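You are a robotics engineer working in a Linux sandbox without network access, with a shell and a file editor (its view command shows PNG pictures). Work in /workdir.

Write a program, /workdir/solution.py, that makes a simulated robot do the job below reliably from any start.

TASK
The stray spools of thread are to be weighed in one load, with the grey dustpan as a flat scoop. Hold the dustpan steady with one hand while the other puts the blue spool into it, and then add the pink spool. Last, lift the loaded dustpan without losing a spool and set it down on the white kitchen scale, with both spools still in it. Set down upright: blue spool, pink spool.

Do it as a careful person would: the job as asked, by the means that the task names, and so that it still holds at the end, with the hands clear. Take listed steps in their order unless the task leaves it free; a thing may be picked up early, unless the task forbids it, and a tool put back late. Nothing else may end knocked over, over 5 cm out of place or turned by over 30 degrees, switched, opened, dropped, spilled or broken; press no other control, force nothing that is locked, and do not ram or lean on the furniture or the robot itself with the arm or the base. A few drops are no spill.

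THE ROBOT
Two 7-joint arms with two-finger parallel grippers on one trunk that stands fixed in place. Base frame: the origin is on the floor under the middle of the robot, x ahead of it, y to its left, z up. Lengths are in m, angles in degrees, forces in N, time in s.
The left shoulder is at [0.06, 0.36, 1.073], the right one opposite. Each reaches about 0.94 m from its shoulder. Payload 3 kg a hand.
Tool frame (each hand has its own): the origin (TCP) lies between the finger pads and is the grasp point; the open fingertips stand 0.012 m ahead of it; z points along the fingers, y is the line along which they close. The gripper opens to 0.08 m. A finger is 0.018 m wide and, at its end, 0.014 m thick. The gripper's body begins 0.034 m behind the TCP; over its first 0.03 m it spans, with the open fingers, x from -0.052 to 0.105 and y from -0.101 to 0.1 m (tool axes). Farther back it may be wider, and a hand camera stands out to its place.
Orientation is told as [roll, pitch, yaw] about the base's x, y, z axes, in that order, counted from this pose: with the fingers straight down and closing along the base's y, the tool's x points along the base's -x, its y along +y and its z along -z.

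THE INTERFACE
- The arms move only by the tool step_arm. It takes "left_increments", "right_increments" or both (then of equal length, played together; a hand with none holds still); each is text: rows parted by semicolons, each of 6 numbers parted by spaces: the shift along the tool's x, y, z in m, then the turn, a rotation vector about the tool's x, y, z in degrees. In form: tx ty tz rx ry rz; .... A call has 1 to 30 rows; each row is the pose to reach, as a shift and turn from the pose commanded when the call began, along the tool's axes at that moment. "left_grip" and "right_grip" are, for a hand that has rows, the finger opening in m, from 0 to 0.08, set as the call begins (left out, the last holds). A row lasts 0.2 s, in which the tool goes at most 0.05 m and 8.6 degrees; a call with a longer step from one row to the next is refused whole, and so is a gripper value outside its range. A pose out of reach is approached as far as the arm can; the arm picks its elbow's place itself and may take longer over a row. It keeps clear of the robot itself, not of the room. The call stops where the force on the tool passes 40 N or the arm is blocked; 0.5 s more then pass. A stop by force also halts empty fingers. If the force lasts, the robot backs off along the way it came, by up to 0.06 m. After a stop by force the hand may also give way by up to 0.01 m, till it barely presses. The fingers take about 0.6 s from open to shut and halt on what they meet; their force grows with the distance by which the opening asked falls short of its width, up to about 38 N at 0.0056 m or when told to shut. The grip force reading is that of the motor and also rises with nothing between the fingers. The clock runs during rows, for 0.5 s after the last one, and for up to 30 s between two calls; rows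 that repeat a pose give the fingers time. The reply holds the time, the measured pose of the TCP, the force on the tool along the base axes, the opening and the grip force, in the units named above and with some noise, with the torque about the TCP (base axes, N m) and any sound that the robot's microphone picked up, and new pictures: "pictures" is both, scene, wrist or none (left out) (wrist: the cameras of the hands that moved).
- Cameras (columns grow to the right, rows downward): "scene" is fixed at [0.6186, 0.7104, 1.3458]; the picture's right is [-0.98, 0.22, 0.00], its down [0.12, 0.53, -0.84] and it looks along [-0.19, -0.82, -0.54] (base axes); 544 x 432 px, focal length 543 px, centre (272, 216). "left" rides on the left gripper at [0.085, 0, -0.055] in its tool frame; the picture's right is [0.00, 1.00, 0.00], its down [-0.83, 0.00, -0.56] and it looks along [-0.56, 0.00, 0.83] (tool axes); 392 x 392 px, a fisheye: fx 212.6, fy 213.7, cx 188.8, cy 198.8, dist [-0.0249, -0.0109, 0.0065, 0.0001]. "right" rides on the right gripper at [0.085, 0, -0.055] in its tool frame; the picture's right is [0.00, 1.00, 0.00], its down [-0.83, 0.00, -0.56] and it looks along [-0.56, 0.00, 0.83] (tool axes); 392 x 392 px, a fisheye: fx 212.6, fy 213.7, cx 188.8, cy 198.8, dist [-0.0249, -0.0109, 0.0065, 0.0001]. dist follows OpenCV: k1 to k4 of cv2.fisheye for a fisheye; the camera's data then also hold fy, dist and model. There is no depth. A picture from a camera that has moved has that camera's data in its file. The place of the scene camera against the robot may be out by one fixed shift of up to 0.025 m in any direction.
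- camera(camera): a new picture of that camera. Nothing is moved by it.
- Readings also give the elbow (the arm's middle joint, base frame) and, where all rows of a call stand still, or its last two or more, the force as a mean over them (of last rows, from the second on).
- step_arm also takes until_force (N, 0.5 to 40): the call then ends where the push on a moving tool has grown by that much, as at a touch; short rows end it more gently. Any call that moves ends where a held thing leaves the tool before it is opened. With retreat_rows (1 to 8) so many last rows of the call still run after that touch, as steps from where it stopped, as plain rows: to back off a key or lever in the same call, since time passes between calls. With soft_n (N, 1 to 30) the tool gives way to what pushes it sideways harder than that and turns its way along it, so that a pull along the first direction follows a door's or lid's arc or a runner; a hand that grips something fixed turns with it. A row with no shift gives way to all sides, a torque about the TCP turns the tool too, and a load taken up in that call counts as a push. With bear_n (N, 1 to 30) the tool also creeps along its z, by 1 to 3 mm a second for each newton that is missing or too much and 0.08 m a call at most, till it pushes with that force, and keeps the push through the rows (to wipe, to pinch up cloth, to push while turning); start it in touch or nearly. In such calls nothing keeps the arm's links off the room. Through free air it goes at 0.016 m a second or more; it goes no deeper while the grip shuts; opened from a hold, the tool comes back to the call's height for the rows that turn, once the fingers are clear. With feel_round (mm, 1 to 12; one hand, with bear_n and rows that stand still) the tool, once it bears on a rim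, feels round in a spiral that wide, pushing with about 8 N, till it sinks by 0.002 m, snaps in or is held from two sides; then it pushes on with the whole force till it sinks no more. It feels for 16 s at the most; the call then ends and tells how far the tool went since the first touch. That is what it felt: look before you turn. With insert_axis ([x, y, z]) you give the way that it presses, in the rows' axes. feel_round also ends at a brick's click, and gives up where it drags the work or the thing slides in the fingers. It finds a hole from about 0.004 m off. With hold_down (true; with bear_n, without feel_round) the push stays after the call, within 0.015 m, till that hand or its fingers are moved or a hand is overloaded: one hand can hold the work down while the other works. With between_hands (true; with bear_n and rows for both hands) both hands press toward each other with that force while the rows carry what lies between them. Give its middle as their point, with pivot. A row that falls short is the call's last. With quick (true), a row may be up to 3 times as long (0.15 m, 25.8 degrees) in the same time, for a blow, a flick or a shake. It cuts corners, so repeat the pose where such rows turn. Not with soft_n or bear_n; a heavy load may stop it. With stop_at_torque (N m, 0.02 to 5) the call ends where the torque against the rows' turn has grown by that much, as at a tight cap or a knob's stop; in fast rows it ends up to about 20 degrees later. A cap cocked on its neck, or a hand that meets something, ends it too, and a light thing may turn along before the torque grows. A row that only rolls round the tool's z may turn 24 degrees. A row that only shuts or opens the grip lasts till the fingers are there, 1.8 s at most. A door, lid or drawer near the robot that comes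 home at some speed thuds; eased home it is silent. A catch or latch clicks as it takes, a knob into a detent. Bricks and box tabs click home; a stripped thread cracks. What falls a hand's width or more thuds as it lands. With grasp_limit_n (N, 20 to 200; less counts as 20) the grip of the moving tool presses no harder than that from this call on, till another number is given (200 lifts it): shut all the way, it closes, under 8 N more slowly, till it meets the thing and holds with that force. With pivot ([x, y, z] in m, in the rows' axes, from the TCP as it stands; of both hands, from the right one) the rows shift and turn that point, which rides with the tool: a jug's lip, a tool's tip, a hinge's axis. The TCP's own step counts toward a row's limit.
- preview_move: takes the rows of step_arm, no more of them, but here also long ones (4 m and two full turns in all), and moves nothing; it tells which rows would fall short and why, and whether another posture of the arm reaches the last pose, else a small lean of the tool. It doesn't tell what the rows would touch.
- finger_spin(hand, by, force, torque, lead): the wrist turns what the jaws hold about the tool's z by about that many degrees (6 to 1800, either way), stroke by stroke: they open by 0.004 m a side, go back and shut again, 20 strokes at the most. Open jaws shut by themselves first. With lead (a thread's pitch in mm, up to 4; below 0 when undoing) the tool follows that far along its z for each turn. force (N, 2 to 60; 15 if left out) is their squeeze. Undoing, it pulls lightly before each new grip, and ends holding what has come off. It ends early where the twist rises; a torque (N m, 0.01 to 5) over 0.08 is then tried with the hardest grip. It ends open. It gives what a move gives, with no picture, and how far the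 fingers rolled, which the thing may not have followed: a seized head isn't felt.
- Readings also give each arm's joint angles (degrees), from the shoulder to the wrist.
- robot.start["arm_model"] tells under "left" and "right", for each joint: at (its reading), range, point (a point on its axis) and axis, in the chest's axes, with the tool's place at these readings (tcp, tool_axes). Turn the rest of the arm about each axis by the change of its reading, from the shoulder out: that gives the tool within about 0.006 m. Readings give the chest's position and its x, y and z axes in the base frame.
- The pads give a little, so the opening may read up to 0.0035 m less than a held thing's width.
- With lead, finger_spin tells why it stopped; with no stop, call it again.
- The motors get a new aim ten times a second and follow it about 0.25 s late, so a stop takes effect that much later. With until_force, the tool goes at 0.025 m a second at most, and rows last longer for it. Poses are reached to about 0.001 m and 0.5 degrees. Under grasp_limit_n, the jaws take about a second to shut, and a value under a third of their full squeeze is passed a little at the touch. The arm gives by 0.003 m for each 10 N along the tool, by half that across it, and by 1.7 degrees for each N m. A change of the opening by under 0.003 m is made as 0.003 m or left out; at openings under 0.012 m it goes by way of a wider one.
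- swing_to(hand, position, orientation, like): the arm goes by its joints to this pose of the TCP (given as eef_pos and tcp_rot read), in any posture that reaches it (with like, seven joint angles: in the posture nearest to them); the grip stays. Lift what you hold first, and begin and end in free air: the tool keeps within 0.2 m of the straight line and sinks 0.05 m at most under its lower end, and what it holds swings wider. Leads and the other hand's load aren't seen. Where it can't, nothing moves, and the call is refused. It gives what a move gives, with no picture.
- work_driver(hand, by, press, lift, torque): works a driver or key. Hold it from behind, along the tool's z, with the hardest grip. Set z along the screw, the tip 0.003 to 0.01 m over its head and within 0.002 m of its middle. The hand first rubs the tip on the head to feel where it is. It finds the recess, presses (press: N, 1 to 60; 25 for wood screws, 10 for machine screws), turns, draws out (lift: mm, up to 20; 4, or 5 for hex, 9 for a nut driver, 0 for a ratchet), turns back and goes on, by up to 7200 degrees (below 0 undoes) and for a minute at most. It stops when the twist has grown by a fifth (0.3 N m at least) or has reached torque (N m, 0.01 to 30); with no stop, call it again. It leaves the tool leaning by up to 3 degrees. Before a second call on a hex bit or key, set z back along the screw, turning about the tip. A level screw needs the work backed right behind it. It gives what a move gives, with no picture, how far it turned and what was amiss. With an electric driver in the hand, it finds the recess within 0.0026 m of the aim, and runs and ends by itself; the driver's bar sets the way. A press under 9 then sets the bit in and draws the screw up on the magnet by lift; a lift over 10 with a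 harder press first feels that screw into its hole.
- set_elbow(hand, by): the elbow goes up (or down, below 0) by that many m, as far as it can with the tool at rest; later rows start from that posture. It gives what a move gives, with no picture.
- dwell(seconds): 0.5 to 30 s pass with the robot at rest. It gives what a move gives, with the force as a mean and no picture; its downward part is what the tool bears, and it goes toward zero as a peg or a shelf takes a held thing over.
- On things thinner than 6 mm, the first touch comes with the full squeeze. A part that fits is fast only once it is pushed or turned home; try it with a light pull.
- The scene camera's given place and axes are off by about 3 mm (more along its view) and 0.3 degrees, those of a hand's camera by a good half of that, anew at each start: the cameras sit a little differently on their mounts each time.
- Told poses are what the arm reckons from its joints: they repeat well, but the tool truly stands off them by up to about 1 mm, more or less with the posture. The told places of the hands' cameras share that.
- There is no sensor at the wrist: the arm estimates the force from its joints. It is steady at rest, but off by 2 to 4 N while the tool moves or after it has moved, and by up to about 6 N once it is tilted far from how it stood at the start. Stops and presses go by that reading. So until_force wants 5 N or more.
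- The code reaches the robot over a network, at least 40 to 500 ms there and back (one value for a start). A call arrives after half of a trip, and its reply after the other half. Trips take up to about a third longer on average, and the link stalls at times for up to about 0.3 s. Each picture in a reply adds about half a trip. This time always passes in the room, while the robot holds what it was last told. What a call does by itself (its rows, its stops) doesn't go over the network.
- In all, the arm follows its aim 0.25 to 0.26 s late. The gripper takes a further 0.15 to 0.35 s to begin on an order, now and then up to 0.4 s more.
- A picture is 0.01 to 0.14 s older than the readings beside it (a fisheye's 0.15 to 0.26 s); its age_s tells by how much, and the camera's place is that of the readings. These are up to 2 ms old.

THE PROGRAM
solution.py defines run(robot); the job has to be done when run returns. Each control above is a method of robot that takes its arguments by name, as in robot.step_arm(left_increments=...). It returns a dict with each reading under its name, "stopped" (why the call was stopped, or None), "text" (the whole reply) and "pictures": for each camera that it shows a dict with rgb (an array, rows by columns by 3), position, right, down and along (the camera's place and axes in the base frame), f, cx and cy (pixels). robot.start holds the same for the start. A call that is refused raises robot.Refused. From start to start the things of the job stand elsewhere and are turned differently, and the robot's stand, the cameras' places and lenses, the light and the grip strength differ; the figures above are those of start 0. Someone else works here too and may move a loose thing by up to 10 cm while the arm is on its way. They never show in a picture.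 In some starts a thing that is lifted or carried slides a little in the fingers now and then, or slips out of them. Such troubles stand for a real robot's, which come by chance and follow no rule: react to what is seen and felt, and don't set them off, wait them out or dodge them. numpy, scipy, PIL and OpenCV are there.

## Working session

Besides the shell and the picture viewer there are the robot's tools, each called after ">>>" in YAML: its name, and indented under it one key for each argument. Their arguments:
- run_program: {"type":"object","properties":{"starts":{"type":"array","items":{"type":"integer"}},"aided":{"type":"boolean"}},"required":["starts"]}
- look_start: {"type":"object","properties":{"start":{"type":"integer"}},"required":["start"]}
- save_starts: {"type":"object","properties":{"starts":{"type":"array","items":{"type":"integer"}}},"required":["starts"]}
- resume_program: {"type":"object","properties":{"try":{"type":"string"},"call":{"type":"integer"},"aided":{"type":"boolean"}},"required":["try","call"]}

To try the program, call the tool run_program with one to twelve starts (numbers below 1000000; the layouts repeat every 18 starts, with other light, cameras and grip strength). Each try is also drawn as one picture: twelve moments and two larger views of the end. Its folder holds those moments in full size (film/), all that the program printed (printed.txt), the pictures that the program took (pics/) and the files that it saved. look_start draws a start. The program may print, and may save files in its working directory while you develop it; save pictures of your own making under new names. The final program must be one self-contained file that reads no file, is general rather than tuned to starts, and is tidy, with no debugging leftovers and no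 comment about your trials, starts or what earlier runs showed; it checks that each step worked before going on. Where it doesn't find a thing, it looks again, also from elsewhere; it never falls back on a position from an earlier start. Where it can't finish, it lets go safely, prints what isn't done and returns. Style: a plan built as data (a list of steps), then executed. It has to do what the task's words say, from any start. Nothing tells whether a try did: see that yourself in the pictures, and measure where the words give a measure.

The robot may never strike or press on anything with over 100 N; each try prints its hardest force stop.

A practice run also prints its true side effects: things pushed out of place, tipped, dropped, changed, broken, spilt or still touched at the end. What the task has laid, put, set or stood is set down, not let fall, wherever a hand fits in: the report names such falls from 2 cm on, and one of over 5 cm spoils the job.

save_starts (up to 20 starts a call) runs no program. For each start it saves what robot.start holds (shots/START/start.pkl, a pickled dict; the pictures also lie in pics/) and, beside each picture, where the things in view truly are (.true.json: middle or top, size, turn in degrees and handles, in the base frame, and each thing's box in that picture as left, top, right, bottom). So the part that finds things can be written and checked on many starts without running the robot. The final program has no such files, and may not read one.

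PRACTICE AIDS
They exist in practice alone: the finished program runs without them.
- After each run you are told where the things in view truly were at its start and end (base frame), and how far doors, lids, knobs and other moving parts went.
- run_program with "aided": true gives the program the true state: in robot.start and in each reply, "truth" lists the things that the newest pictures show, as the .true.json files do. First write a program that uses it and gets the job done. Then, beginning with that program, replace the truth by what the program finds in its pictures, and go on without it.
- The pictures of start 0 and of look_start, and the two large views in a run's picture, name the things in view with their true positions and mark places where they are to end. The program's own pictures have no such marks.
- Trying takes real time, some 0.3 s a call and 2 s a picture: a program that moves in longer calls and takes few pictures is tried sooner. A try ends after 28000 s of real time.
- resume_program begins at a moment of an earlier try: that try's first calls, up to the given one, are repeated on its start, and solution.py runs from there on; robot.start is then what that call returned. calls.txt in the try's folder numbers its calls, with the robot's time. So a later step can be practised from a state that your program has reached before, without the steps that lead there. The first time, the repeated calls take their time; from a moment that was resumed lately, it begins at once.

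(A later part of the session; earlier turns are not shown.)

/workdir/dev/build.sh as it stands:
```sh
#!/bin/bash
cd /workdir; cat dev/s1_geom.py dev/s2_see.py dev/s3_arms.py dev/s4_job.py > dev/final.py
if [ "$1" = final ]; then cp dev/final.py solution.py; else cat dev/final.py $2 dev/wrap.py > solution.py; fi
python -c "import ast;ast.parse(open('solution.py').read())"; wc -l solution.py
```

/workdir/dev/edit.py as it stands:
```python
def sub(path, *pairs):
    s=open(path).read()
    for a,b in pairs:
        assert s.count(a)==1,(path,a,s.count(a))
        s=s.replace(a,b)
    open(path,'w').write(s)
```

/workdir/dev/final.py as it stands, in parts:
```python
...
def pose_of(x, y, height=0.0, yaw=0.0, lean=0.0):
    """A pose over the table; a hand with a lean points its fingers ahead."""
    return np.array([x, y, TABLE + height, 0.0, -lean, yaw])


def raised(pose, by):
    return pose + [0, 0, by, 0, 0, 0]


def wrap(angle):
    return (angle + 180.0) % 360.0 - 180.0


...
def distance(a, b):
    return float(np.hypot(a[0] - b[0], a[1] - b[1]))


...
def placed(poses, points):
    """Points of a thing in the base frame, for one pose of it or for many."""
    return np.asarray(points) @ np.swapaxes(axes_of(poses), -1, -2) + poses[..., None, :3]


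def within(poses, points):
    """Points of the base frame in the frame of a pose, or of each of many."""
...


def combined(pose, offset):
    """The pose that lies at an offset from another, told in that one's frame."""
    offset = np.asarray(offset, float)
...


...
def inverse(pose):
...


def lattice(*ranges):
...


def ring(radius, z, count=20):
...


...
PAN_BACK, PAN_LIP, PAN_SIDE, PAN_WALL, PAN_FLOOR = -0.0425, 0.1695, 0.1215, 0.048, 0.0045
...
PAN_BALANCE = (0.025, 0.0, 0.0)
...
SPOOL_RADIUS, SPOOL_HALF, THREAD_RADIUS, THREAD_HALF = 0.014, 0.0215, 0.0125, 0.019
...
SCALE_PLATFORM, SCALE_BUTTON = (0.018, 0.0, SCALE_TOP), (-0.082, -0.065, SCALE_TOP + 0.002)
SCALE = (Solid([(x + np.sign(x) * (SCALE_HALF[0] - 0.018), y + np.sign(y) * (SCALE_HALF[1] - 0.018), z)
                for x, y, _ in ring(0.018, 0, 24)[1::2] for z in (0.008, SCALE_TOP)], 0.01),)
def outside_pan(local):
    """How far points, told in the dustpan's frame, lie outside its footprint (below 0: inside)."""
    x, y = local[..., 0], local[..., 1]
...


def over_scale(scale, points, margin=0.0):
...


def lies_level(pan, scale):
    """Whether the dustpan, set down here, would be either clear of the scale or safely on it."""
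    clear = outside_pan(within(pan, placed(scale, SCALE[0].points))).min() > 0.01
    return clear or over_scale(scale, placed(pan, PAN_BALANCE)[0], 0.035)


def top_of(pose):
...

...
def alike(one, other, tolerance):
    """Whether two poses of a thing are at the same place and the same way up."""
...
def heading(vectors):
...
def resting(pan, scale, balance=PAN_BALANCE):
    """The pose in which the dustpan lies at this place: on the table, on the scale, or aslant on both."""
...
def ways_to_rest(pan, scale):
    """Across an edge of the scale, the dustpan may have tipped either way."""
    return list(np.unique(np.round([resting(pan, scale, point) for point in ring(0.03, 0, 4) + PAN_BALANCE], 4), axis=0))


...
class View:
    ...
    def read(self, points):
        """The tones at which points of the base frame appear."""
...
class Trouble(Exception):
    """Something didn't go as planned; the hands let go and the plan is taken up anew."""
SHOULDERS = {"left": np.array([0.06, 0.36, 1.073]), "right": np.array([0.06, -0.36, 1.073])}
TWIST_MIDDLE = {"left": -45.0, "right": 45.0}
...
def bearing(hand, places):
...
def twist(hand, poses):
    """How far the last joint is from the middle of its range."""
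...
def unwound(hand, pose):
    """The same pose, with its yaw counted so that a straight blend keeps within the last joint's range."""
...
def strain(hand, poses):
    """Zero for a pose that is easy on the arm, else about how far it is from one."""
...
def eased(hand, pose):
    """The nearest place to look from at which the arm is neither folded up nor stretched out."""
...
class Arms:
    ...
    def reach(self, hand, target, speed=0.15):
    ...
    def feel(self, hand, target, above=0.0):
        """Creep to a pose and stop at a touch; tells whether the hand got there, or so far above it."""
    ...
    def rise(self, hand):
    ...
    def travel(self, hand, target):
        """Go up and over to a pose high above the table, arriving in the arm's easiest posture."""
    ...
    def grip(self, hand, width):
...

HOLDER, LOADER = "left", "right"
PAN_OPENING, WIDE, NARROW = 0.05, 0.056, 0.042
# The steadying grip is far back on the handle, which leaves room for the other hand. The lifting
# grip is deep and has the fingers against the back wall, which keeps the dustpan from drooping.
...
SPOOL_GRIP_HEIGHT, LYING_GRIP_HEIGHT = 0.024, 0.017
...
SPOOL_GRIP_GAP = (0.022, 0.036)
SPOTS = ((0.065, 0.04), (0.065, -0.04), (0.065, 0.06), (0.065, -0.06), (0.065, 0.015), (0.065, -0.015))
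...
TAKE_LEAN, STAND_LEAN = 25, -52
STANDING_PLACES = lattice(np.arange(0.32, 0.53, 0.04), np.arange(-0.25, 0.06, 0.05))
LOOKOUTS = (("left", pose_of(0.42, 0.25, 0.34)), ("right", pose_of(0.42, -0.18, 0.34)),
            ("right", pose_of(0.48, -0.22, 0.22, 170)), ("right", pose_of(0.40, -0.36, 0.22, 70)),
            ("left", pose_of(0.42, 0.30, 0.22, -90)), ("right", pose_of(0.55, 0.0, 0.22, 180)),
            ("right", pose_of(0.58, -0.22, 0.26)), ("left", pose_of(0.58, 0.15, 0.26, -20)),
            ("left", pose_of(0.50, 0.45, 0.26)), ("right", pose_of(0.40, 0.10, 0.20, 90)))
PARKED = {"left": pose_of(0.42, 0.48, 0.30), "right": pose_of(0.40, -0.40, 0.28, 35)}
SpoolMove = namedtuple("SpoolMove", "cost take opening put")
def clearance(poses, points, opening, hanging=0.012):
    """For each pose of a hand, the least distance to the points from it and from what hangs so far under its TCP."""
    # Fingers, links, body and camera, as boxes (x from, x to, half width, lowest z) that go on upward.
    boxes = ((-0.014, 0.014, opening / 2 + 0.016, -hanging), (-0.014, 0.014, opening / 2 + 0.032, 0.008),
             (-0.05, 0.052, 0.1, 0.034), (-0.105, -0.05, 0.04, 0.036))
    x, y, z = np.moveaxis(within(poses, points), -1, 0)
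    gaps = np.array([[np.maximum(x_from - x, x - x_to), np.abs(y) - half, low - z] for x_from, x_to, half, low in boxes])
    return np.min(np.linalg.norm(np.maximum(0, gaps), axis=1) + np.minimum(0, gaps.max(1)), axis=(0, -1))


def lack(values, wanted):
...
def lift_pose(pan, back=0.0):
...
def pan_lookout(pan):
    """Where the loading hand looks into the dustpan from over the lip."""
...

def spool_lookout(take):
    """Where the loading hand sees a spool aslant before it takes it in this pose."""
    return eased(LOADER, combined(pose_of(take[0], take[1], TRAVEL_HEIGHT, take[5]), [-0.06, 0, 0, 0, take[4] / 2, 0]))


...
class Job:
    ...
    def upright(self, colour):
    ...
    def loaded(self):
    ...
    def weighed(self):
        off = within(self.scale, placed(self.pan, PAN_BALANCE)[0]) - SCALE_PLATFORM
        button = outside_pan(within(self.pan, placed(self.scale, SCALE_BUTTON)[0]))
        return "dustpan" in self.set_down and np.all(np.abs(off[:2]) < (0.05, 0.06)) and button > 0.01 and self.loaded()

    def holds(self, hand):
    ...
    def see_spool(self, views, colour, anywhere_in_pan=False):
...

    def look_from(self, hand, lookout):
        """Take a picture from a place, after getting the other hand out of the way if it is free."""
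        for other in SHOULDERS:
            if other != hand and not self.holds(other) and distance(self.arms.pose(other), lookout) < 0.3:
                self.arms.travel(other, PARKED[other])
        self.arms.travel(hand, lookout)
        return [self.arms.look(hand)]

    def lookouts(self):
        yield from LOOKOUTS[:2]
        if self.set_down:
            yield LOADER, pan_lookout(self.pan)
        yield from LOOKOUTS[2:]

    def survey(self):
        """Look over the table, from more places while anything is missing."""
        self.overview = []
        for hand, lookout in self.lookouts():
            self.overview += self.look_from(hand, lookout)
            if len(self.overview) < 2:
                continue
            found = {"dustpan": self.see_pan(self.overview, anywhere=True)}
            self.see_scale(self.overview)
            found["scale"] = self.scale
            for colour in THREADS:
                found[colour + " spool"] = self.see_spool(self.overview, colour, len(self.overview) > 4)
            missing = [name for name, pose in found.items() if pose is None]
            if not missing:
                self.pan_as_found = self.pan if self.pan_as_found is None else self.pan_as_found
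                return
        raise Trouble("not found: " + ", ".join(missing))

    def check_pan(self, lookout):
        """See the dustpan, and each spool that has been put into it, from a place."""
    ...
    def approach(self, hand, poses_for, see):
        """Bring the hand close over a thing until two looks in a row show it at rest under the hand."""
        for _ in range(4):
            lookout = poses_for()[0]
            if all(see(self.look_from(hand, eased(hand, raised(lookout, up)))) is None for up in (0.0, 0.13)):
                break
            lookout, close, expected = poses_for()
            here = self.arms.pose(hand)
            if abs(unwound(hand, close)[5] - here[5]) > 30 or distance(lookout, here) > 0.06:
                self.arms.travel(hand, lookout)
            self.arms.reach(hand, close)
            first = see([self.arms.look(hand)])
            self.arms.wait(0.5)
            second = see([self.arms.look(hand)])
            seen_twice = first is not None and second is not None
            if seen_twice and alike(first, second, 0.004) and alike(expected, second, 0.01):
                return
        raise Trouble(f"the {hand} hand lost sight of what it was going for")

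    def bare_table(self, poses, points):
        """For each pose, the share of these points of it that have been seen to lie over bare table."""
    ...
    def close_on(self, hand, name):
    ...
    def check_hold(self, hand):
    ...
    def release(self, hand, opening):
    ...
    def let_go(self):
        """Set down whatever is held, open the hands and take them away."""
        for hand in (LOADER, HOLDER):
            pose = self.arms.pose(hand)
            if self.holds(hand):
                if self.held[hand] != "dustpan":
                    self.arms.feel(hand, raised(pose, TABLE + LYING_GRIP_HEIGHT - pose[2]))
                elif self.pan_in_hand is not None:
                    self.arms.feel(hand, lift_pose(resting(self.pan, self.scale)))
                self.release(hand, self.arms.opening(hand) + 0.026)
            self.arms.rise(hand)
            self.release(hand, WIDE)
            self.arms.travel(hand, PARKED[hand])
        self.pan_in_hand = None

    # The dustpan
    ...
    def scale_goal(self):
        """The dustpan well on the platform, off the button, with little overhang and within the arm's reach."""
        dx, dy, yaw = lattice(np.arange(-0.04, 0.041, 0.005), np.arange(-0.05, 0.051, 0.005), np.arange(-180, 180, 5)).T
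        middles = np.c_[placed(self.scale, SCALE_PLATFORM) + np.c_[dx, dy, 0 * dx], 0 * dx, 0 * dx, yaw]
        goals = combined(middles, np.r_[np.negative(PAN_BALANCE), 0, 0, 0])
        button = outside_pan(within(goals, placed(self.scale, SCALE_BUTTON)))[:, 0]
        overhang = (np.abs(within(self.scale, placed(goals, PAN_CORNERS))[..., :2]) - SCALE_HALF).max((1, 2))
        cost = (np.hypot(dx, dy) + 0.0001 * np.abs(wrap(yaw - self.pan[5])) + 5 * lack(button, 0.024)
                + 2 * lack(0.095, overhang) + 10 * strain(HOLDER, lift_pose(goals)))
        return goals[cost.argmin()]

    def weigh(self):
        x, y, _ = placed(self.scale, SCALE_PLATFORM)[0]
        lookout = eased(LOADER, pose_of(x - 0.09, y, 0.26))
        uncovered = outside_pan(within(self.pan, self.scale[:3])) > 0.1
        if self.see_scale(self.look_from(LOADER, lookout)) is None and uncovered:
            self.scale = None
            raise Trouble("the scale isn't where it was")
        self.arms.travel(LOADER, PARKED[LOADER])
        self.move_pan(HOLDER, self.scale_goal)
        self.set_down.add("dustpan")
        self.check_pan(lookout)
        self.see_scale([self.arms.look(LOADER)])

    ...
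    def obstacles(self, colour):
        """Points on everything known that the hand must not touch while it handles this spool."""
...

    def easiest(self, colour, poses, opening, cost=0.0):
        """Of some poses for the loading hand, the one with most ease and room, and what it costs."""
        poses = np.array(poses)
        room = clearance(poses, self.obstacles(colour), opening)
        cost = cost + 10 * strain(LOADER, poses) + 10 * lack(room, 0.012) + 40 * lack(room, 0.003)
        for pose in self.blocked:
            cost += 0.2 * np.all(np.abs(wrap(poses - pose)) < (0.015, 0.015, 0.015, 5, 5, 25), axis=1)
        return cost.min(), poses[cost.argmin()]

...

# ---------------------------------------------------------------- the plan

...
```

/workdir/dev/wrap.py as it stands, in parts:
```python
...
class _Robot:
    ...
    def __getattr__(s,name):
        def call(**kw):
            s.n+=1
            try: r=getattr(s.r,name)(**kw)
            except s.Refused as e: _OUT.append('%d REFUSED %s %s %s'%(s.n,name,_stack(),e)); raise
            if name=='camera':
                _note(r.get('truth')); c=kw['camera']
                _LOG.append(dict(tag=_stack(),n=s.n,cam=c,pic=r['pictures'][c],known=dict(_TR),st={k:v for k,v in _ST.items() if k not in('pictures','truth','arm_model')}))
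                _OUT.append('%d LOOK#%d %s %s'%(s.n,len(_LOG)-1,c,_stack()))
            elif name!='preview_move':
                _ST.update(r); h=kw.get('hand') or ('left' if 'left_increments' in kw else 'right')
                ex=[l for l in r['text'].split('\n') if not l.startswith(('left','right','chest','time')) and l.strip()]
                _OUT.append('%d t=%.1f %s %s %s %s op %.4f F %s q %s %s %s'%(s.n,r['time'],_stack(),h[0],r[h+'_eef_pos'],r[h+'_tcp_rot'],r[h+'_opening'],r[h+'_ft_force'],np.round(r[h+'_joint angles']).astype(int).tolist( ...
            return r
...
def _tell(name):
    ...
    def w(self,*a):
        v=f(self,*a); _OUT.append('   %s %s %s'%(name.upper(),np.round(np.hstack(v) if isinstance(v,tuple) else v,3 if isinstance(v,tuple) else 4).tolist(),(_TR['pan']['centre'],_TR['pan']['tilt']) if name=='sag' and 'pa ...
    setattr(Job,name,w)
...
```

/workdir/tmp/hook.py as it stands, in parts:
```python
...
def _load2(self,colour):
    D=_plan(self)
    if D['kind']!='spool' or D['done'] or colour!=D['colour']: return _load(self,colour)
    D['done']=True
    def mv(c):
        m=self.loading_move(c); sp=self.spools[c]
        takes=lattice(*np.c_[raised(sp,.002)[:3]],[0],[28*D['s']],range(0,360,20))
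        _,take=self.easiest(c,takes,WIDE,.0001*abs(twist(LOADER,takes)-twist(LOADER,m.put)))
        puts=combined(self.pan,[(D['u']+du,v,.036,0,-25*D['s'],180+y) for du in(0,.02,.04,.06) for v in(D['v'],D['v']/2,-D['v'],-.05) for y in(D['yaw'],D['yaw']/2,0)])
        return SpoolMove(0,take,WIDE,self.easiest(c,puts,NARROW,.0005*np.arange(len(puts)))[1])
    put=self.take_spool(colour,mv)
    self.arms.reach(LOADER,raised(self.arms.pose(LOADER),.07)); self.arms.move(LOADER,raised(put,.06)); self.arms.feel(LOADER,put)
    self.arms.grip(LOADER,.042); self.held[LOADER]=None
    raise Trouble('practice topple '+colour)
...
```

View /workdir/tmp/a.png

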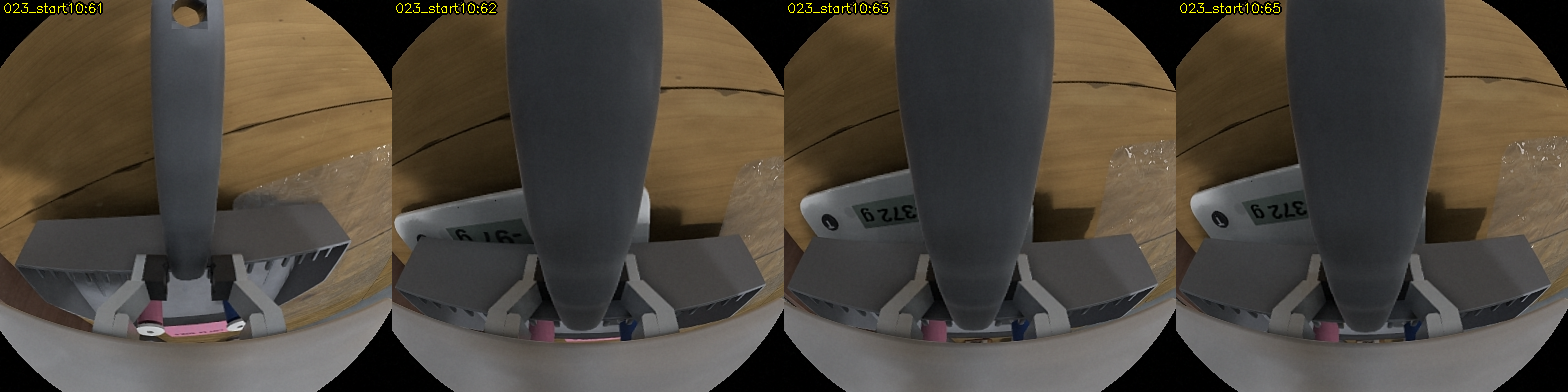

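```bash
cd /workdir; python - <<'EOF'
import sys; sys.path.insert(0,'dev')
from edit import sub
sub('dev/s1_geom.py',
('''def lies_level(pan, scale):
    """Whether the dustpan, set down here, would be either clear of the scale or safely on it."""
    clear = outside_pan(within(pan, placed(scale, SCALE[0].points))).min() > 0.01
    return clear or over_scale(scale, placed(pan, PAN_BALANCE)[0], 0.035)
''','''def off_button(pans, scale):
    """How far the scale's button lies outside the dustpan's footprint, for one pose of it or for many."""
    return outside_pan(within(pans, placed(scale, SCALE_BUTTON)))[..., 0]


def lies_well(pan, scale):
    """Whether the dustpan, set down here, would be either clear of the scale or level on it and off its button."""
    clear = outside_pan(within(pan, placed(scale, SCALE[0].points))).min() > 0.01
    return clear or over_scale(scale, placed(pan, PAN_BALANCE)[0], 0.035) and off_button(pan, scale) > 0.018
'''),
('''    return list(np.unique(np.round([resting(pan, scale, point) for point in ring(0.03, 0, 4) + PAN_BALANCE], 4), axis=0))
''','''    poses = [resting(pan, scale, balance) for balance in ring(0.03, 0, 4) + PAN_BALANCE]
    return list(np.unique(np.round(poses, 4), axis=0))
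'''))
s=open('dev/s4_job.py').read().replace('lies_level','lies_well'); open('dev/s4_job.py','w').write(s)
sub('dev/s4_job.py',
('''    gaps = np.array([[np.maximum(x_from - x, x - x_to), np.abs(y) - half, low - z] for x_from, x_to, half, low in boxes])
''','''    gaps = np.array([[np.maximum(x_from - x, x - x_to), np.abs(y) - half, low - z]
                     for x_from, x_to, half, low in boxes])
'''),
('''        button = outside_pan(within(self.pan, placed(self.scale, SCALE_BUTTON)[0]))
        return "dustpan" in self.set_down and np.all(np.abs(off[:2]) < (0.05, 0.06)) and button > 0.01 and self.loaded()
''','''        on_platform = np.all(np.abs(off[:2]) < (0.05, 0.06)) and off_button(self.pan, self.scale) > 0.01
        return on_platform and "dustpan" in self.set_down and self.loaded()
'''),
('''        button = outside_pan(within(goals, placed(self.scale, SCALE_BUTTON)))[:, 0]
''',''),
('''        cost = (np.hypot(dx, dy) + 0.0001 * np.abs(wrap(yaw - self.pan[5])) + 5 * lack(button, 0.024)
                + 2 * lack(0.095, overhang) + 10 * strain(HOLDER, lift_pose(goals)))
''','''        cost = (np.hypot(dx, dy) + 0.0001 * np.abs(wrap(yaw - self.pan[5])) + 2 * lack(0.095, overhang)
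                + 5 * lack(off_button(goals, self.scale), 0.024) + 10 * strain(HOLDER, lift_pose(goals)))
'''),
('''def spool_lookout(take):
    """Where the loading hand sees a spool aslant before it takes it in this pose."""
    return eased(LOADER, combined(''','''def spool_lookout(hand, take):
    """Where a hand sees a spool aslant before it takes it in this pose."""
    return eased(hand, combined('''),
('''    def look_from(self, hand, lookout):
        """Take a picture from a place, after getting the other hand out of the way if it is free."""
        for other in SHOULDERS:
            if other != hand and not self.holds(other) and distance(self.arms.pose(other), lookout) < 0.3:
                self.arms.travel(other, PARKED[other])
''','''    def park(self, hand):
        self.arms.travel(hand, PARKED[hand])

    def look_from(self, hand, lookout):
        """Take a picture from a place, after getting the other hand out of the way if it is free."""
        if not self.holds(OTHER[hand]) and distance(self.arms.pose(OTHER[hand]), lookout) < 0.3:
            self.park(OTHER[hand])
'''),
('''HOLDER, LOADER = "left", "right"
''','''HOLDER, LOADER = "left", "right"
OTHER = {HOLDER: LOADER, LOADER: HOLDER}
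'''),
('''            if not missing:
''','''            if not missing and len(self.overview) > 1 + len(self.pan_lookouts()):
'''),
('''    def lookouts(self):
        yield from LOOKOUTS[:2]
        if self.set_down:
            yield LOADER, pan_lookout(self.pan)
        yield from LOOKOUTS[2:]
''','''    def pan_lookouts(self):
        return [(LOADER, pan_lookout(self.pan))] if self.set_down else []

    def lookouts(self):
        yield from LOOKOUTS[:2]
        yield from self.pan_lookouts()
        yield from LOOKOUTS[2:]
'''),
('''            self.release(hand, WIDE)
            self.arms.travel(hand, PARKED[hand])
''','''            self.release(hand, WIDE)
            self.park(hand)
'''),
('''                self.arms.travel(hand, PARKED[hand])
                return
''','''                self.park(hand)
                return
'''),
('''        for other in SHOULDERS:
            if other != hand:
                self.arms.travel(other, PARKED[other])
        self.move_pan''','''        self.park(OTHER[hand])
        self.move_pan'''),
('''        self.arms.travel(LOADER, PARKED[LOADER])
''','''        self.park(LOADER)
'''))
s=open('dev/s4_job.py').read()
i=s.index('    def easiest(self'); j=s.index('# ---------------------------------------------------------------- the plan')
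s=s[:i]+'''    def easiest(self, hand, colour, poses, opening, cost):
        """Of some poses for a hand, the one with most ease and room, and what it costs."""
        room = clearance(poses, self.obstacles(colour), opening)
        cost = cost + 10 * strain(hand, poses) + 10 * lack(room, 0.012) + 40 * lack(room, 0.003)
        for pose in self.blocked:
            cost += 0.2 * np.all(np.abs(wrap(poses - pose)) < (0.015, 0.015, 0.015, 5, 5, 25), axis=1)
        return cost.min(), poses[cost.argmin()]

    def loading_move(self, hand, colour):
        """The easiest way, at one lean, to take a standing spool up and to stand it in the dustpan."""
        spool, holder, moves = self.spools[colour], placed(self.arms.pose(OTHER[hand]), [0, 0, 0.12]), []
        rim = [(-0.125, -0.04, 0), (-0.125, 0.04, 0), (0, -0.12, 0), (0, 0.12, 0)]
        for lean in (0, 10, 20):
            puts = combined(self.pan, [(x, y, PAN_FLOOR + SPOOL_GRIP_HEIGHT, 0, -lean, 180) for x, y in SPOTS])
            apart = np.linalg.norm(placed(puts, [0, 0, 0.12])[:, 0] - holder, axis=1)
            costs = 2 * lack(apart, 0.215) + 0.001 * np.arange(len(puts))
            put_cost, put = self.easiest(hand, colour, puts, NARROW, costs)
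            takes = lattice(*np.c_[raised(spool, SPOOL_GRIP_HEIGHT - SPOOL_HALF)[:3]], [0], [-lean], range(0, 360, 10))
            costs = 0.0001 * np.abs(twist(hand, takes) - twist(hand, put)) - 0.03 * self.bare_table(takes, rim)
            for opening, extra in ((WIDE, 0.0), (NARROW, 0.04)):
                take_cost, take = self.easiest(hand, colour, takes, opening, costs)
                moves.append(SpoolMove(put_cost + take_cost + extra + 0.002 * lean, take, opening, put))
        return min(moves, key=lambda move: move.cost)

    def standing_place(self, hand, colour):
        """The hand's pose for standing a spool on bare table, out of the dustpan's way, and what it costs."""
        def gaps_to(points):
            return np.linalg.norm(points[:, None, :2] - STANDING_PLACES, axis=-1).min(0)

        puts = np.array([pose_of(*place, SPOOL_HALF, bearing(hand, place), STAND_LEAN) for place in STANDING_PLACES])
        around = np.vstack([ring(0.06, 0, 8), ring(0.11, 0.06, 8)])
        costs = (0.05 * gaps_to(self.spools[colour][None]) + lack(gaps_to(self.obstacles(colour)), 0.12)
                 + lack(gaps_to(np.linspace(self.pan, self.pan_as_found, 8)), 0.26)
                 + 0.3 * (1 - self.bare_table(puts, around)))
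        return self.easiest(hand, colour, puts, NARROW, costs)

    def righting_move(self, hand, colour):
        """The easiest way to stand a lying spool on the table or, where there's no room to lean, to lay it there."""
        spool, (put_cost, put), moves = self.spools[colour], self.standing_place(hand, colour), []
        middle = raised(spool, LYING_GRIP_HEIGHT - SPOOL_RADIUS)[:3]
        shifts = lattice([0, -0.005, 0.005], [0, -0.003, 0.003], [0], [0], [0], [0])
        # At a lean the hand must come from the spool's top. A spool that is only laid gets its top outward.
        for turn, lean in [(180, TAKE_LEAN)] + [(turn, 0) for turn in range(0, 360, 30)]:
            across, along = abs(np.cos(np.radians(turn))), abs(np.sin(np.radians(turn)))
            opening = 2 * (SPOOL_RADIUS * across + SPOOL_HALF * along) + 0.014
            takes = combined(np.r_[middle, 0, -lean, heading(top_of(spool)) + turn], shifts[:1] if lean else shifts)
            costs = 0.0 if lean else 0.07 + along * (0.01 + 0.1 * across) + np.linalg.norm(shifts, axis=1)
            take_cost, take = self.easiest(hand, colour, takes, opening, costs)
            laid = pose_of(put[0], put[1], LYING_GRIP_HEIGHT - 0.001, put[5] + turn)
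            moves.append(SpoolMove(put_cost + take_cost, take, opening, put if lean else laid))
        return min(moves, key=lambda move: move.cost)

    def take_spool(self, hand, colour, move_for):
        """Grip a spool; tells where it is to be set down."""
        stood, expected, move = self.upright(colour), None, None

        def poses_for():
            nonlocal expected, move
            if self.upright(colour) != stood:
                raise Trouble(f"the {colour} spool isn't as it seemed from afar")
            expected, move = self.spools[colour], move_for(hand, colour)
            return spool_lookout(hand, move.take), raised(move.take, 0.052), expected

        self.arms.grip(hand, WIDE)
        self.approach(hand, poses_for, lambda views: self.see_spool(views, colour))
        spool = self.spools[colour]
        skew = 0.0 if stood else heading(top_of(spool)) - heading(top_of(expected))
        if abs(move.opening - WIDE) > 0.003:
            self.arms.grip(hand, move.opening)
        if self.arms.feel(hand, move.take + np.r_[(spool - expected)[:2], 0, 0, 0, skew]):
            self.close_on(hand, colour)
            if not SPOOL_GRIP_GAP[0] < self.arms.opening(hand) < SPOOL_GRIP_GAP[1]:
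                return move.put
            self.release(hand, move.opening)
        self.blocked.append(move.take)
        raise Trouble(f"something is in the way of gripping the {colour} spool")

    def put_spool(self, hand, colour, put):
        """Carry the held spool as low as there is room, set it down by feel and let go of it."""
        take, points = self.arms.pose(hand), self.obstacles(colour)
        way = np.linspace(take, unwound(hand, put), 40)
        lift = next((up for up in (0.03, 0.045) if clearance(raised(way, up), points, 0.02, 0.03).min() > 0.008), 0.065)
        for pose, speed in ((take, 0.06), (put, 0.1)):
            self.arms.reach(hand, raised(pose, lift), speed)
            self.check_hold(hand)
        landed = self.arms.feel(hand, raised(put, -0.001), above=0.008)
        self.check_hold(hand)
        if not landed:
            self.blocked.append(put)
            raise Trouble(f"the {colour} spool came down on something")
        self.release(hand, self.arms.opening(hand) + 0.025)
        self.spools[colour] = combined(self.arms.pose(hand), combined(inverse(take), self.spools[colour]))
        self.arms.rise(hand)

    def stand_up(self, colour):
        for _ in range(3):
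            hand = min(OTHER, key=lambda hand: self.righting_move(hand, colour).cost + 0.05 * (hand == HOLDER))
            self.park(OTHER[hand])
            put = self.take_spool(hand, colour, self.righting_move)
            self.put_spool(hand, colour, put)
            if self.see_spool(self.look_from(hand, spool_lookout(hand, put * [1, 1, 1, 0, 0, 1])), colour) is None:
                raise Trouble(f"the {colour} spool isn't seen where it was set down")
            if self.upright(colour):
                self.park(hand)
                return

    def load(self, colour):
        put = self.take_spool(LOADER, colour, self.loading_move)
        self.check_hold(HOLDER)
        self.put_spool(LOADER, colour, put)
        self.set_down.add(colour)
        self.check_pan(pan_lookout(self.pan))


'''+s[j:]
open('dev/s4_job.py','w').write(s)
for f in ('dev/drop2.py','dev/drop3.py'):
    s=open(f).read()
    s=s.replace('def mv(c):','def mv(h,c):').replace('self.loading_move(c)','self.loading_move(h,c)').replace('self.easiest(c,','self.easiest(h,c,').replace('self.take_spool(colour,mv)','self.take_spool(LOADER,colour,mv)')
    open(f,'w').write(s)
sub('dev/wrap.py',("_OUT.append('   %s %s %s'%(name.upper(),","_OUT.append('   %s %s %s'%(name.upper()+(' '+a[0] if name=='righting_move' else ''),"),("if not l.startswith(('left','right','chest','time'))","if not l.startswith(('left','right','chest','time','stops so far'))"))
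EOF
(echo; echo "KIND='spool'"; cat dev/drop2.py) > tmp/hook.py; dev/build.sh dev tmp/hook.py; awk 'length>120' dev/final.py; grep -n "spool_lookout\|lies_level" dev/final.py
```

```text
1304 solution.py
722:def spool_lookout(hand, take):
1122:            return spool_lookout(hand, move.take), raised(move.take, 0.052), expected
1161:            if self.see_spool(self.look_from(hand, spool_lookout(hand, put * [1, 1, 1, 0, 0, 1])), colour) is None:
```

>>> run_program:
  starts: [3,15,13,12,8,4]
  aided: true

```text
start 3: the program ran to its end; ended at 580 s after 295 calls; force stops 0; side effects: none; picture: runs/024_start3/film.png
truly, at the start (base frame, m): dustpan middle [0.48, 0.258, 0.772], turned -90.0 degrees; thread spool middle [0.471, -0.249, 0.761], turned 109.0 degrees; dustpan top [0.48, 0.22, 0.745], turned -90.0 degrees; thread spool middle [0.383, -0.092, 0.761], turned -165.0 degrees; kitchen scale pan top [0.763, -0.22, 0.758], turned -90.0 degrees; kitchen scale tare button middle [0.663, -0.285, 0.759], slid to -0.0 (shut 0.0, open 0.002); flat poly bag middle [0.822, 0.081, 0.742], its own corners [[0.636, 0.204, 0.744], [0.645, -0.055, 0.747], [1.018, -0.043, 0.74], [1.009, 0.217, 0.741]], 100% lying open; kitchen scale middle [0.745, -0.22, 0.749], turned -90.0 degrees; lint roller middle [0.721, 0.473, 0.763], turned -69.0 degrees; sticky roll middle [0.801, 0.503, 0.763], turned to -0.0 degrees (shut 0.0, open 360.0)
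truly, at the end (base frame, m): dustpan middle [0.741, -0.154, 0.79], turned -45.0 degrees; thread spool middle [0.818, -0.17, 0.783], turned 162.0 degrees; dustpan top [0.768, -0.181, 0.763], turned -45.0 degrees; thread spool middle [0.762, -0.226, 0.783], turned -110.0 degrees; kitchen scale pan top [0.763, -0.22, 0.758], turned -90.0 degrees; kitchen scale tare button middle [0.663, -0.285, 0.759], slid to -0.0 (shut 0.0, open 0.002); kitchen scale middle [0.745, -0.22, 0.749], turned -90.0 degrees; lot card middle [0.935, -0.18, 0.741], turned -93.0 degrees; lint roller middle [0.721, 0.473, 0.763], turned -69.0 degrees; flat poly bag middle [0.822, 0.081, 0.742], its own corners [[0.636, 0.204, 0.744], [0.645, -0.055, 0.747], [1.018, -0.043, 0.74], [1.009, 0.217, 0.74]], 100% lying open; ink pad middle [1.025, -0.335, 0.748], turned -90.0 degrees
truly, parts that move: kitchen scale tare button slides from 0 (shut) to 2 (open) mm: -0 at the start, -0 to -0 on the way, -0 at the end; sticky roll turns from 0 (shut) to 360 (open) degrees: -0 at the start, -0 to -0 on the way, -0 at the end
Trouble: the right hand didn't get to its place (stopped in row 9 (right hand): the held thing left the tool).
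Trouble: practice topple pink.
Trouble: the right hand didn't get to its place (stopped in row 8 (right hand): the held thing left the tool).
Trouble: the right hand didn't get to its place (stopped in row 22 (right hand): the held thing left the tool).
Trouble: the right hand didn't get to its place (stopped in row 24 (right hand): the held thing left the tool).
Done: the dustpan is on the scale with both spools upright in it.

start 15: the program ran to its end; ended at 393 s after 200 calls; force stops 0; side effects: none; picture: runs/024_start15/film.png
truly, at the start (base frame, m): dustpan middle [0.43, 0.308, 0.772], turned -90.0 degrees; thread spool middle [0.375, -0.056, 0.761], turned -38.0 degrees; dustpan top [0.43, 0.27, 0.745], turned -90.0 degrees; thread spool middle [0.524, -0.067, 0.761], turned -164.0 degrees; kitchen scale pan top [0.713, -0.17, 0.758], turned -90.0 degrees; kitchen scale tare button middle [0.613, -0.235, 0.759], slid to -0.0 (shut 0.0, open 0.002); lint roller middle [0.672, 0.523, 0.763], turned -69.0 degrees; kitchen scale middle [0.695, -0.17, 0.749], turned -90.0 degrees; sticky roll middle [0.752, 0.553, 0.763], turned to -0.0 degrees (shut 0.0, open 360.0); flat poly bag middle [0.773, 0.13, 0.742], its own corners [[0.586, 0.254, 0.744], [0.595, -0.005, 0.747], [0.968, 0.007, 0.74], [0.959, 0.267, 0.741]], 100% lying open
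truly, at the end (base frame, m): dustpan middle [0.69, -0.165, 0.79], turned -5.0 degrees; thread spool middle [0.756, -0.132, 0.783], turned 2.0 degrees; dustpan top [0.727, -0.168, 0.763], turned -5.0 degrees; thread spool middle [0.751, -0.211, 0.783], turned 40.0 degrees; kitchen scale pan top [0.713, -0.17, 0.758], turned -90.0 degrees; kitchen scale tare button middle [0.613, -0.235, 0.759], slid to -0.0 (shut 0.0, open 0.002); kitchen scale middle [0.695, -0.17, 0.749], turned -90.0 degrees; lot card middle [0.885, -0.13, 0.741], turned -93.0 degrees; lint roller middle [0.672, 0.523, 0.763], turned -69.0 degrees; flat poly bag middle [0.773, 0.13, 0.742], its own corners [[0.586, 0.254, 0.744], [0.595, -0.005, 0.747], [0.968, 0.007, 0.74], [0.959, 0.267, 0.741]], 100% lying open; ink pad middle [0.975, -0.285, 0.748], turned -90.0 degrees; sticky roll middle [0.752, 0.553, 0.763], turned to -0.0 degrees (shut 0.0, open 360.0)
truly, parts that move: kitchen scale tare button slides from 0 (shut) to 2 (open) mm: -0 at the start, -0 to -0 on the way, -0 at the end; sticky roll turns from 0 (shut) to 360 (open) degrees: -0 at the start, -0 to -0 on the way, -0 at the end
Trouble: practice topple pink.
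Done: the dustpan is on the scale with both spools upright in it.

start 13: the program ran to its end; ended at 267 s after 159 calls; force stops 0; side effects: none; picture: runs/024_start13/film.png
truly, at the start (base frame, m): dustpan middle [0.433, 0.094, 0.772], turned -90.0 degrees; thread spool middle [0.371, -0.296, 0.761], turned -77.0 degrees; dustpan top [0.433, 0.056, 0.745], turned -90.0 degrees; thread spool middle [0.429, -0.186, 0.761], turned -168.0 degrees; kitchen scale pan top [0.713, -0.27, 0.758], turned -90.0 degrees; kitchen scale tare button middle [0.613, -0.335, 0.759], slid to -0.0 (shut 0.0, open 0.002); flat poly bag middle [0.772, 0.03, 0.742], its own corners [[0.586, 0.154, 0.744], [0.595, -0.105, 0.747], [0.968, -0.093, 0.74], [0.959, 0.167, 0.741]], 100% lying open; kitchen scale middle [0.695, -0.27, 0.749], turned -90.0 degrees; lint roller middle [0.672, 0.423, 0.763], turned -69.0 degrees
truly, at the end (base frame, m): dustpan middle [0.696, -0.207, 0.79], turned -50.0 degrees; thread spool middle [0.772, -0.235, 0.783], turned -151.0 degrees; dustpan top [0.72, -0.236, 0.763], turned -50.0 degrees; thread spool middle [0.709, -0.285, 0.783], turned -113.0 degrees; kitchen scale pan top [0.713, -0.27, 0.758], turned -90.0 degrees; kitchen scale tare button middle [0.613, -0.335, 0.759], slid to -0.0 (shut 0.0, open 0.002); kitchen scale middle [0.695, -0.27, 0.749], turned -90.0 degrees; lot card middle [0.885, -0.23, 0.741], turned -93.0 degrees; lint roller middle [0.672, 0.423, 0.763], turned -69.0 degrees; flat poly bag middle [0.772, 0.03, 0.742], its own corners [[0.586, 0.154, 0.744], [0.595, -0.105, 0.747], [0.968, -0.093, 0.74], [0.959, 0.167, 0.74]], 100% lying open; sticky roll middle [0.752, 0.453, 0.763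], turned to -0.0 degrees (shut 0.0, open 360.0); ink pad middle [0.975, -0.385, 0.748], turned -90.0 degrees
truly, parts that move: kitchen scale tare button slides from 0 (shut) to 2 (open) mm: -0 at the start, -0 to -0 on the way, -0 at the end; sticky roll turns from 0 (shut) to 360 (open) degrees: -0 at the start, -0 to -0 on the way, -0 at the end
Trouble: practice topple blue.
Trouble: the blue spool isn't seen where it was set down.
Done: the dustpan is on the scale with both spools upright in it.

start 12: the program ran to its end; ended at 329 s after 162 calls; force stops 0; side effects: none; picture: runs/024_start12/film.png
truly, at the start (base frame, m): dustpan middle [0.358, 0.371, 0.772], turned -88.0 degrees; thread spool middle [0.325, -0.26, 0.761], turned 24.0 degrees; dustpan top [0.359, 0.333, 0.745], turned -88.0 degrees; thread spool middle [0.381, 0.099, 0.761], turned -3.0 degrees; kitchen scale pan top [0.663, -0.17, 0.758], turned -90.0 degrees; kitchen scale tare button middle [0.563, -0.235, 0.759], slid to -0.0 (shut 0.0, open 0.002); lint roller middle [0.621, 0.523, 0.763], turned -69.0 degrees; kitchen scale middle [0.645, -0.17, 0.749], turned -90.0 degrees; sticky roll middle [0.701, 0.553, 0.763], turned to -0.0 degrees (shut 0.0, open 360.0)
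truly, at the end (base frame, m): dustpan middle [0.64, -0.168, 0.79], turned -5.0 degrees; thread spool middle [0.707, -0.134, 0.783], turned -21.0 degrees; dustpan top [0.677, -0.171, 0.763], turned -5.0 degrees; thread spool middle [0.703, -0.214, 0.783], turned 41.0 degrees; kitchen scale pan top [0.663, -0.17, 0.758], turned -90.0 degrees; kitchen scale tare button middle [0.563, -0.235, 0.759], slid to -0.0 (shut 0.0, open 0.002); kitchen scale middle [0.645, -0.17, 0.749], turned -90.0 degrees; lint roller middle [0.621, 0.523, 0.763], turned -69.0 degrees; lot card middle [0.835, -0.13, 0.741], turned -93.0 degrees; sticky roll middle [0.701, 0.553, 0.763], turned to -0.0 degrees (shut 0.0, open 360.0); flat poly bag middle [0.722, 0.131, 0.742], its own corners [[0.536, 0.254, 0.744], [0.545, -0.005, 0.747], [0.918, 0.007, 0.74], [0.909, 0.267, 0.74]], 100% lying open; ink pad middle [0.925, -0.285, 0.748], turned -90.0 degrees
truly, parts that move: kitchen scale tare button slides from 0 (shut) to 2 (open) mm: -0 at the start, -0 to -0 on the way, -0 at the end; sticky roll turns from 0 (shut) to 360 (open) degrees: -0 at the start, -0 to -0 on the way, -0 at the end
Trouble: practice topple pink.
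The dustpan slid in the fingers; gripping it anew.
Done: the dustpan is on the scale with both spools upright in it.

start 8: the program ran to its end; ended at 404 s after 235 calls; force stops 0; side effects: none; picture: runs/024_start8/film.png
truly, at the start (base frame, m): dustpan middle [0.389, 0.117, 0.772], turned 97.0 degrees; thread spool middle [0.319, -0.109, 0.761], turned -158.0 degrees; dustpan top [0.385, 0.154, 0.745], turned 97.0 degrees; thread spool middle [0.312, -0.188, 0.761], turned 16.0 degrees; kitchen scale pan top [0.663, -0.27, 0.758], turned -90.0 degrees; kitchen scale tare button middle [0.563, -0.335, 0.759], slid to -0.0 (shut 0.0, open 0.002); kitchen scale middle [0.645, -0.27, 0.749], turned -90.0 degrees; flat poly bag middle [0.722, 0.03, 0.742], its own corners [[0.536, 0.154, 0.744], [0.545, -0.105, 0.747], [0.918, -0.093, 0.74], [0.909, 0.167, 0.741]], 100% lying open; lint roller middle [0.622, 0.423, 0.763], turned -69.0 degrees; lot card middle [0.835, -0.23, 0.741], turned -93.0 degrees; sticky roll middle [0.702, 0.453, 0.763], turned to -0.0 degrees (shut 0.0, open 360.0); ink pad middle [0.925, -0.385, 0.748], turned -90.0 degrees
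truly, at the end (base frame, m): dustpan middle [0.637, -0.245, 0.79], turned -5.0 degrees; thread spool middle [0.707, -0.21, 0.783], turned -123.0 degrees; dustpan top [0.675, -0.248, 0.763], turned -5.0 degrees; thread spool middle [0.702, -0.287, 0.783], turned 148.0 degrees; kitchen scale pan top [0.663, -0.27, 0.758], turned -90.0 degrees; kitchen scale tare button middle [0.563, -0.335, 0.759], slid to -0.0 (shut 0.0, open 0.002); kitchen scale middle [0.645, -0.27, 0.749], turned -90.0 degrees; lint roller middle [0.622, 0.423, 0.763], turned -69.0 degrees; lot card middle [0.835, -0.23, 0.741], turned -93.0 degrees; sticky roll middle [0.702, 0.453, 0.763], turned to -0.0 degrees (shut 0.0, open 360.0); flat poly bag middle [0.722, 0.031, 0.742], its own corners [[0.536, 0.154, 0.743], [0.545, -0.105, 0.748], [0.918, -0.093, 0.74], [0.909, 0.167, 0.74]], 100% lying open; ink pad middle [0.925, -0.385, 0.748], turned -90.0 degrees
truly, parts that move: kitchen scale tare button slides from 0 (shut) to 2 (open) mm: -0 at the start, -0 to -0 on the way, -0 at the end; sticky roll turns from 0 (shut) to 360 (open) degrees: -0 at the start, -0 to -0 on the way, -0 at the end
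Trouble: practice topple pink.
Done: the dustpan is on the scale with both spools upright in it.

start 4: the program ran to its end; ended at 288 s after 174 calls; force stops 0; side effects: none; picture: runs/024_start4/film.png
truly, at the start (base frame, m): dustpan middle [0.43, 0.308, 0.772], turned -90.0 degrees; thread spool middle [0.405, 0.046, 0.761], turned -172.0 degrees; dustpan top [0.43, 0.27, 0.745], turned -90.0 degrees; thread spool middle [0.459, -0.191, 0.761], turned -168.0 degrees; kitchen scale pan top [0.713, -0.17, 0.758], turned -90.0 degrees; kitchen scale tare button middle [0.613, -0.235, 0.759], slid to -0.0 (shut 0.0, open 0.002); kitchen scale middle [0.695, -0.17, 0.749], turned -90.0 degrees; lot card middle [0.885, -0.13, 0.741], turned -93.0 degrees; flat poly bag middle [0.773, 0.13, 0.742], its own corners [[0.586, 0.254, 0.744], [0.595, -0.005, 0.747], [0.968, 0.007, 0.74], [0.959, 0.267, 0.741]], 100% lying open; lint roller middle [0.672, 0.523, 0.763], turned -69.0 degrees; ink pad middle [0.975, -0.285, 0.748], turned -90.0 degrees
truly, at the end (base frame, m): dustpan middle [0.689, -0.17, 0.79], turned -5.0 degrees; thread spool middle [0.759, -0.133, 0.783], turned -74.0 degrees; dustpan top [0.727, -0.174, 0.763], turned -5.0 degrees; thread spool middle [0.751, -0.214, 0.783], turned -156.0 degrees; kitchen scale pan top [0.713, -0.17, 0.758], turned -90.0 degrees; kitchen scale tare button middle [0.613, -0.235, 0.759], slid to -0.0 (shut 0.0, open 0.002); kitchen scale middle [0.695, -0.17, 0.749], turned -90.0 degrees; lint roller middle [0.672, 0.523, 0.763], turned -69.0 degrees; lot card middle [0.885, -0.13, 0.741], turned -93.0 degrees; flat poly bag middle [0.773, 0.13, 0.742], its own corners [[0.586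, 0.254, 0.744], [0.595, -0.005, 0.747], [0.968, 0.007, 0.74], [0.959, 0.267, 0.741]], 100% lying open; ink pad middle [0.975, -0.285, 0.748], turned -90.0 degrees; sticky roll middle [0.752, 0.553, 0.763], turned to -0.0 degrees (shut 0.0, open 360.0)
truly, parts that move: kitchen scale tare button slides from 0 (shut) to 2 (open) mm: -0 at the start, -0 to -0 on the way, -0 at the end; sticky roll turns from 0 (shut) to 360 (open) degrees: -0 at the start, -0 to -0 on the way, -0 at the end
Trouble: practice topple pink.
Done: the dustpan is on the scale with both spools upright in it.
```

```bash
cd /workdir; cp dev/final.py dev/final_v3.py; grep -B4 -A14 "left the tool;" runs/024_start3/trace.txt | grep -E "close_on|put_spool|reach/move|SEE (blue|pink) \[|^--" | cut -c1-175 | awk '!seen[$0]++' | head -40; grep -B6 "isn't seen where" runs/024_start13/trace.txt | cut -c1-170
```

```text
30 t=64.0 load/take_spool/close_on/grip r [0.473, -0.2476, 0.7637] [0.0, -9.9, 50.1] op 0.0167 F [-0.1, -0.5, -0.9] q [6, 24, 14, 149, 44, -1, -75]  
31 t=65.9 load/put_spool/reach/move r [0.4732, -0.2475, 0.7936] [0.0, -9.9, 50.1] op 0.0167 F [0.6, 0.6, -2.1] q [12, 17, 8, 152, 40, 4, -70]  
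32 t=70.4 load/put_spool/reach/move r [0.496, -0.0046, 0.7966] [0.1, -10.0, 69.8] op 0.0167 F [0.3, -1.0, -1.4] q [40, 28, 0, 129, 19, 15, -48]  
33 t=72.7 load/put_spool/reach/move r [0.5056, 0.1017, 0.7986] [0.1, -10.1, 78.8] op 0.0000 F [0.0, 0.1, 0.7] q [47, 37, -1, 112, 16, 24, -46] STOP stopped in row 9 (right han
--
   SEE pink [0.403, 0.208, 0.759, 0.0, -89.9, 86.099] q 0.48 LYING err -0.6 -3.3 tilt 90
128 t=262.8 stand_up/take_spool/close_on/grip r [0.4038, 0.2078, 0.7617] [-0.2, -0.2, -3.7] op 0.0430 F [0.0, -0.8, -1.8] q [59, 46, 0, 98, -1, 36, 63]  
129 t=264.7 stand_up/put_spool/reach/move r [0.4038, 0.2074, 0.7917] [-0.2, -0.2, -3.8] op 0.0430 F [0.3, 0.2, -0.6] q [59, 42, 0, 100, -1, 38, 63]  
130 t=266.7 stand_up/put_spool/reach/move r [0.4032, 0.16, 0.7909] [-0.1, -0.1, 28.9] op 0.0060 F [-1.0, -1.1, -0.1] q [50, 37, 7, 110, -8, 33, 33] STOP stopped in row 8 (righ
   SEE blue [0.514, 0.232, 0.766, 0.0, 0.0, 0.0] q 0.48  err -0.4 -5.9 tilt 0
   SEE pink [0.378, 0.174, 0.759, 0.0, -89.9, 97.255] q 0.56 LYING err -2.0 -7.4 tilt 88
   SEE pink [0.38, 0.179, 0.759, 0.0, -89.9, 96.996] q 0.56 LYING err 0.2 -1.8 tilt 88
152 t=310.9 stand_up/take_spool/close_on/grip r [0.3857, 0.1774, 0.7612] [-0.1, -0.1, 6.9] op 0.0432 F [-1.0, -0.4, 0.2] q [61, 42, -2, 107, 2, 31, 51]  
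153 t=312.8 stand_up/put_spool/reach/move r [0.3852, 0.177, 0.7907] [-0.1, -0.1, 6.9] op 0.0432 F [-0.6, 0.7, -0.7] q [61, 38, -2, 109, 2, 34, 51]  
154 t=317.7 stand_up/put_spool/reach/move r [0.3984, 0.0286, 0.787] [-0.3, 0.0, 116.7] op 0.0000 F [0.3, -0.9, 0.0] q [27, 27, 19, 132, -23, 23, -51] STOP stopped in row 22 (r
   SEE blue [0.514, 0.232, 0.766, 0.0, 0.0, 0.0] q 0.50  err -0.3 -5.6 tilt 0
   SEE pink [0.397, 0.042, 0.754, 0.0, -89.9, 11.932] q 0.58 LYING err -1.7 -5.9 tilt 90
178 t=367.2 stand_up/take_spool/close_on/grip r [0.398, 0.0495, 0.7568] [-0.2, -24.9, -168.1] op 0.0160 F [-0.9, -1.2, 1.1] q [39, 38, 8, 112, 11, 51, -155]  
179 t=369.1 stand_up/put_spool/reach/move r [0.398, 0.0499, 0.7861] [-0.2, -24.9, -168.1] op 0.0160 F [0.5, 0.0, 0.9] q [38, 35, 9, 114, 11, 53, -154]  
180 t=374.9 stand_up/put_spool/reach/move r [0.3991, -0.0005, 0.7895] [0.1, 13.5, 117.4] op 0.0000 F [0.2, 1.4, -1.6] q [80, 28, -29, 134, 2, 28, -66] STOP stopped in row 24 (
   SEE blue [0.514, 0.232, 0.766, 0.0, 0.0, 0.0] q 0.51  err 0.0 -6.1 tilt 0
   SEE pink [0.399, -0.019, 0.754, 0.0, -89.9, 113.754] q 0.62 LYING err -0.3 -7.1 tilt 90
54 t=99.6 stand_up/put_spool/feel/move r [0.3205, -0.2508, 0.7666] [0.1, 52.0, 23.0] op 0.0157 F [-0.9, -2.2, -0.9] q [63, 34, -35, 138, 20, 70, -17] STOP stopped in row 
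55 t=100.8 stand_up/put_spool/release/grip r [0.3208, -0.2496, 0.7666] [0.1, 52.0, 23.0] op 0.0409 F [-1.3, -2.0, -0.4] q [63, 34, -35, 138, 20, 70, -17]  
56 t=103.8 stand_up/put_spool/rise/move r [0.3195, -0.2507, 0.8998] [0.1, 52.0, 23.0] op 0.0409 F [-0.9, -1.3, -1.8] q [67, 9, -44, 142, 4, 84, -5]  
57 t=106.0 stand_up/look_from/travel r [0.3577, -0.2341, 0.9005] [0.0, -0.1, 23.2] op 0.0409 F [-0.8, 0.0, -0.2] q [23, -20, 0, 170, 0, 30, 0]  
58 LOOK#14 right stand_up/look_from/look
   SEE blue None q  
PRINT Trouble: the blue spool isn't seen where it was set down.
```

```bash
cd /workdir; python - <<'EOF'
import sys; sys.path.insert(0,'dev')
from edit import sub
sub('dev/s4_job.py',
('''            if all(see(self.look_from(hand, eased(hand, raised(lookout, up)))) is None for up in (0.0, 0.13)):
                break
''','''            lost = all(see(self.look_from(hand, eased(hand, raised(lookout, up)))) is None for up in (0.0, 0.13))
'''),
('''            seen_twice = first is not None and second is not None
            if seen_twice and alike(first, second, 0.004) and alike(expected, second, 0.01):
                return
''','''            if first is None or second is None:
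                if lost:
                    break
            elif alike(first, second, 0.004) and alike(expected, second, 0.01):
                return
'''),
('''            if self.see_spool(self.look_from(hand, spool_lookout(hand, put * [1, 1, 1, 0, 0, 1])), colour) is None:
''','''            sideways = pose_of(put[0], put[1], 0.0, bearing(hand, put) + 2 * TWIST_MIDDLE[hand])
            if self.see_spool(self.look_from(hand, spool_lookout(hand, sideways)), colour) is None:
'''))
EOF
dev/build.sh dev; awk 'length>120' dev/final.py
```

```text
1269 solution.py
```

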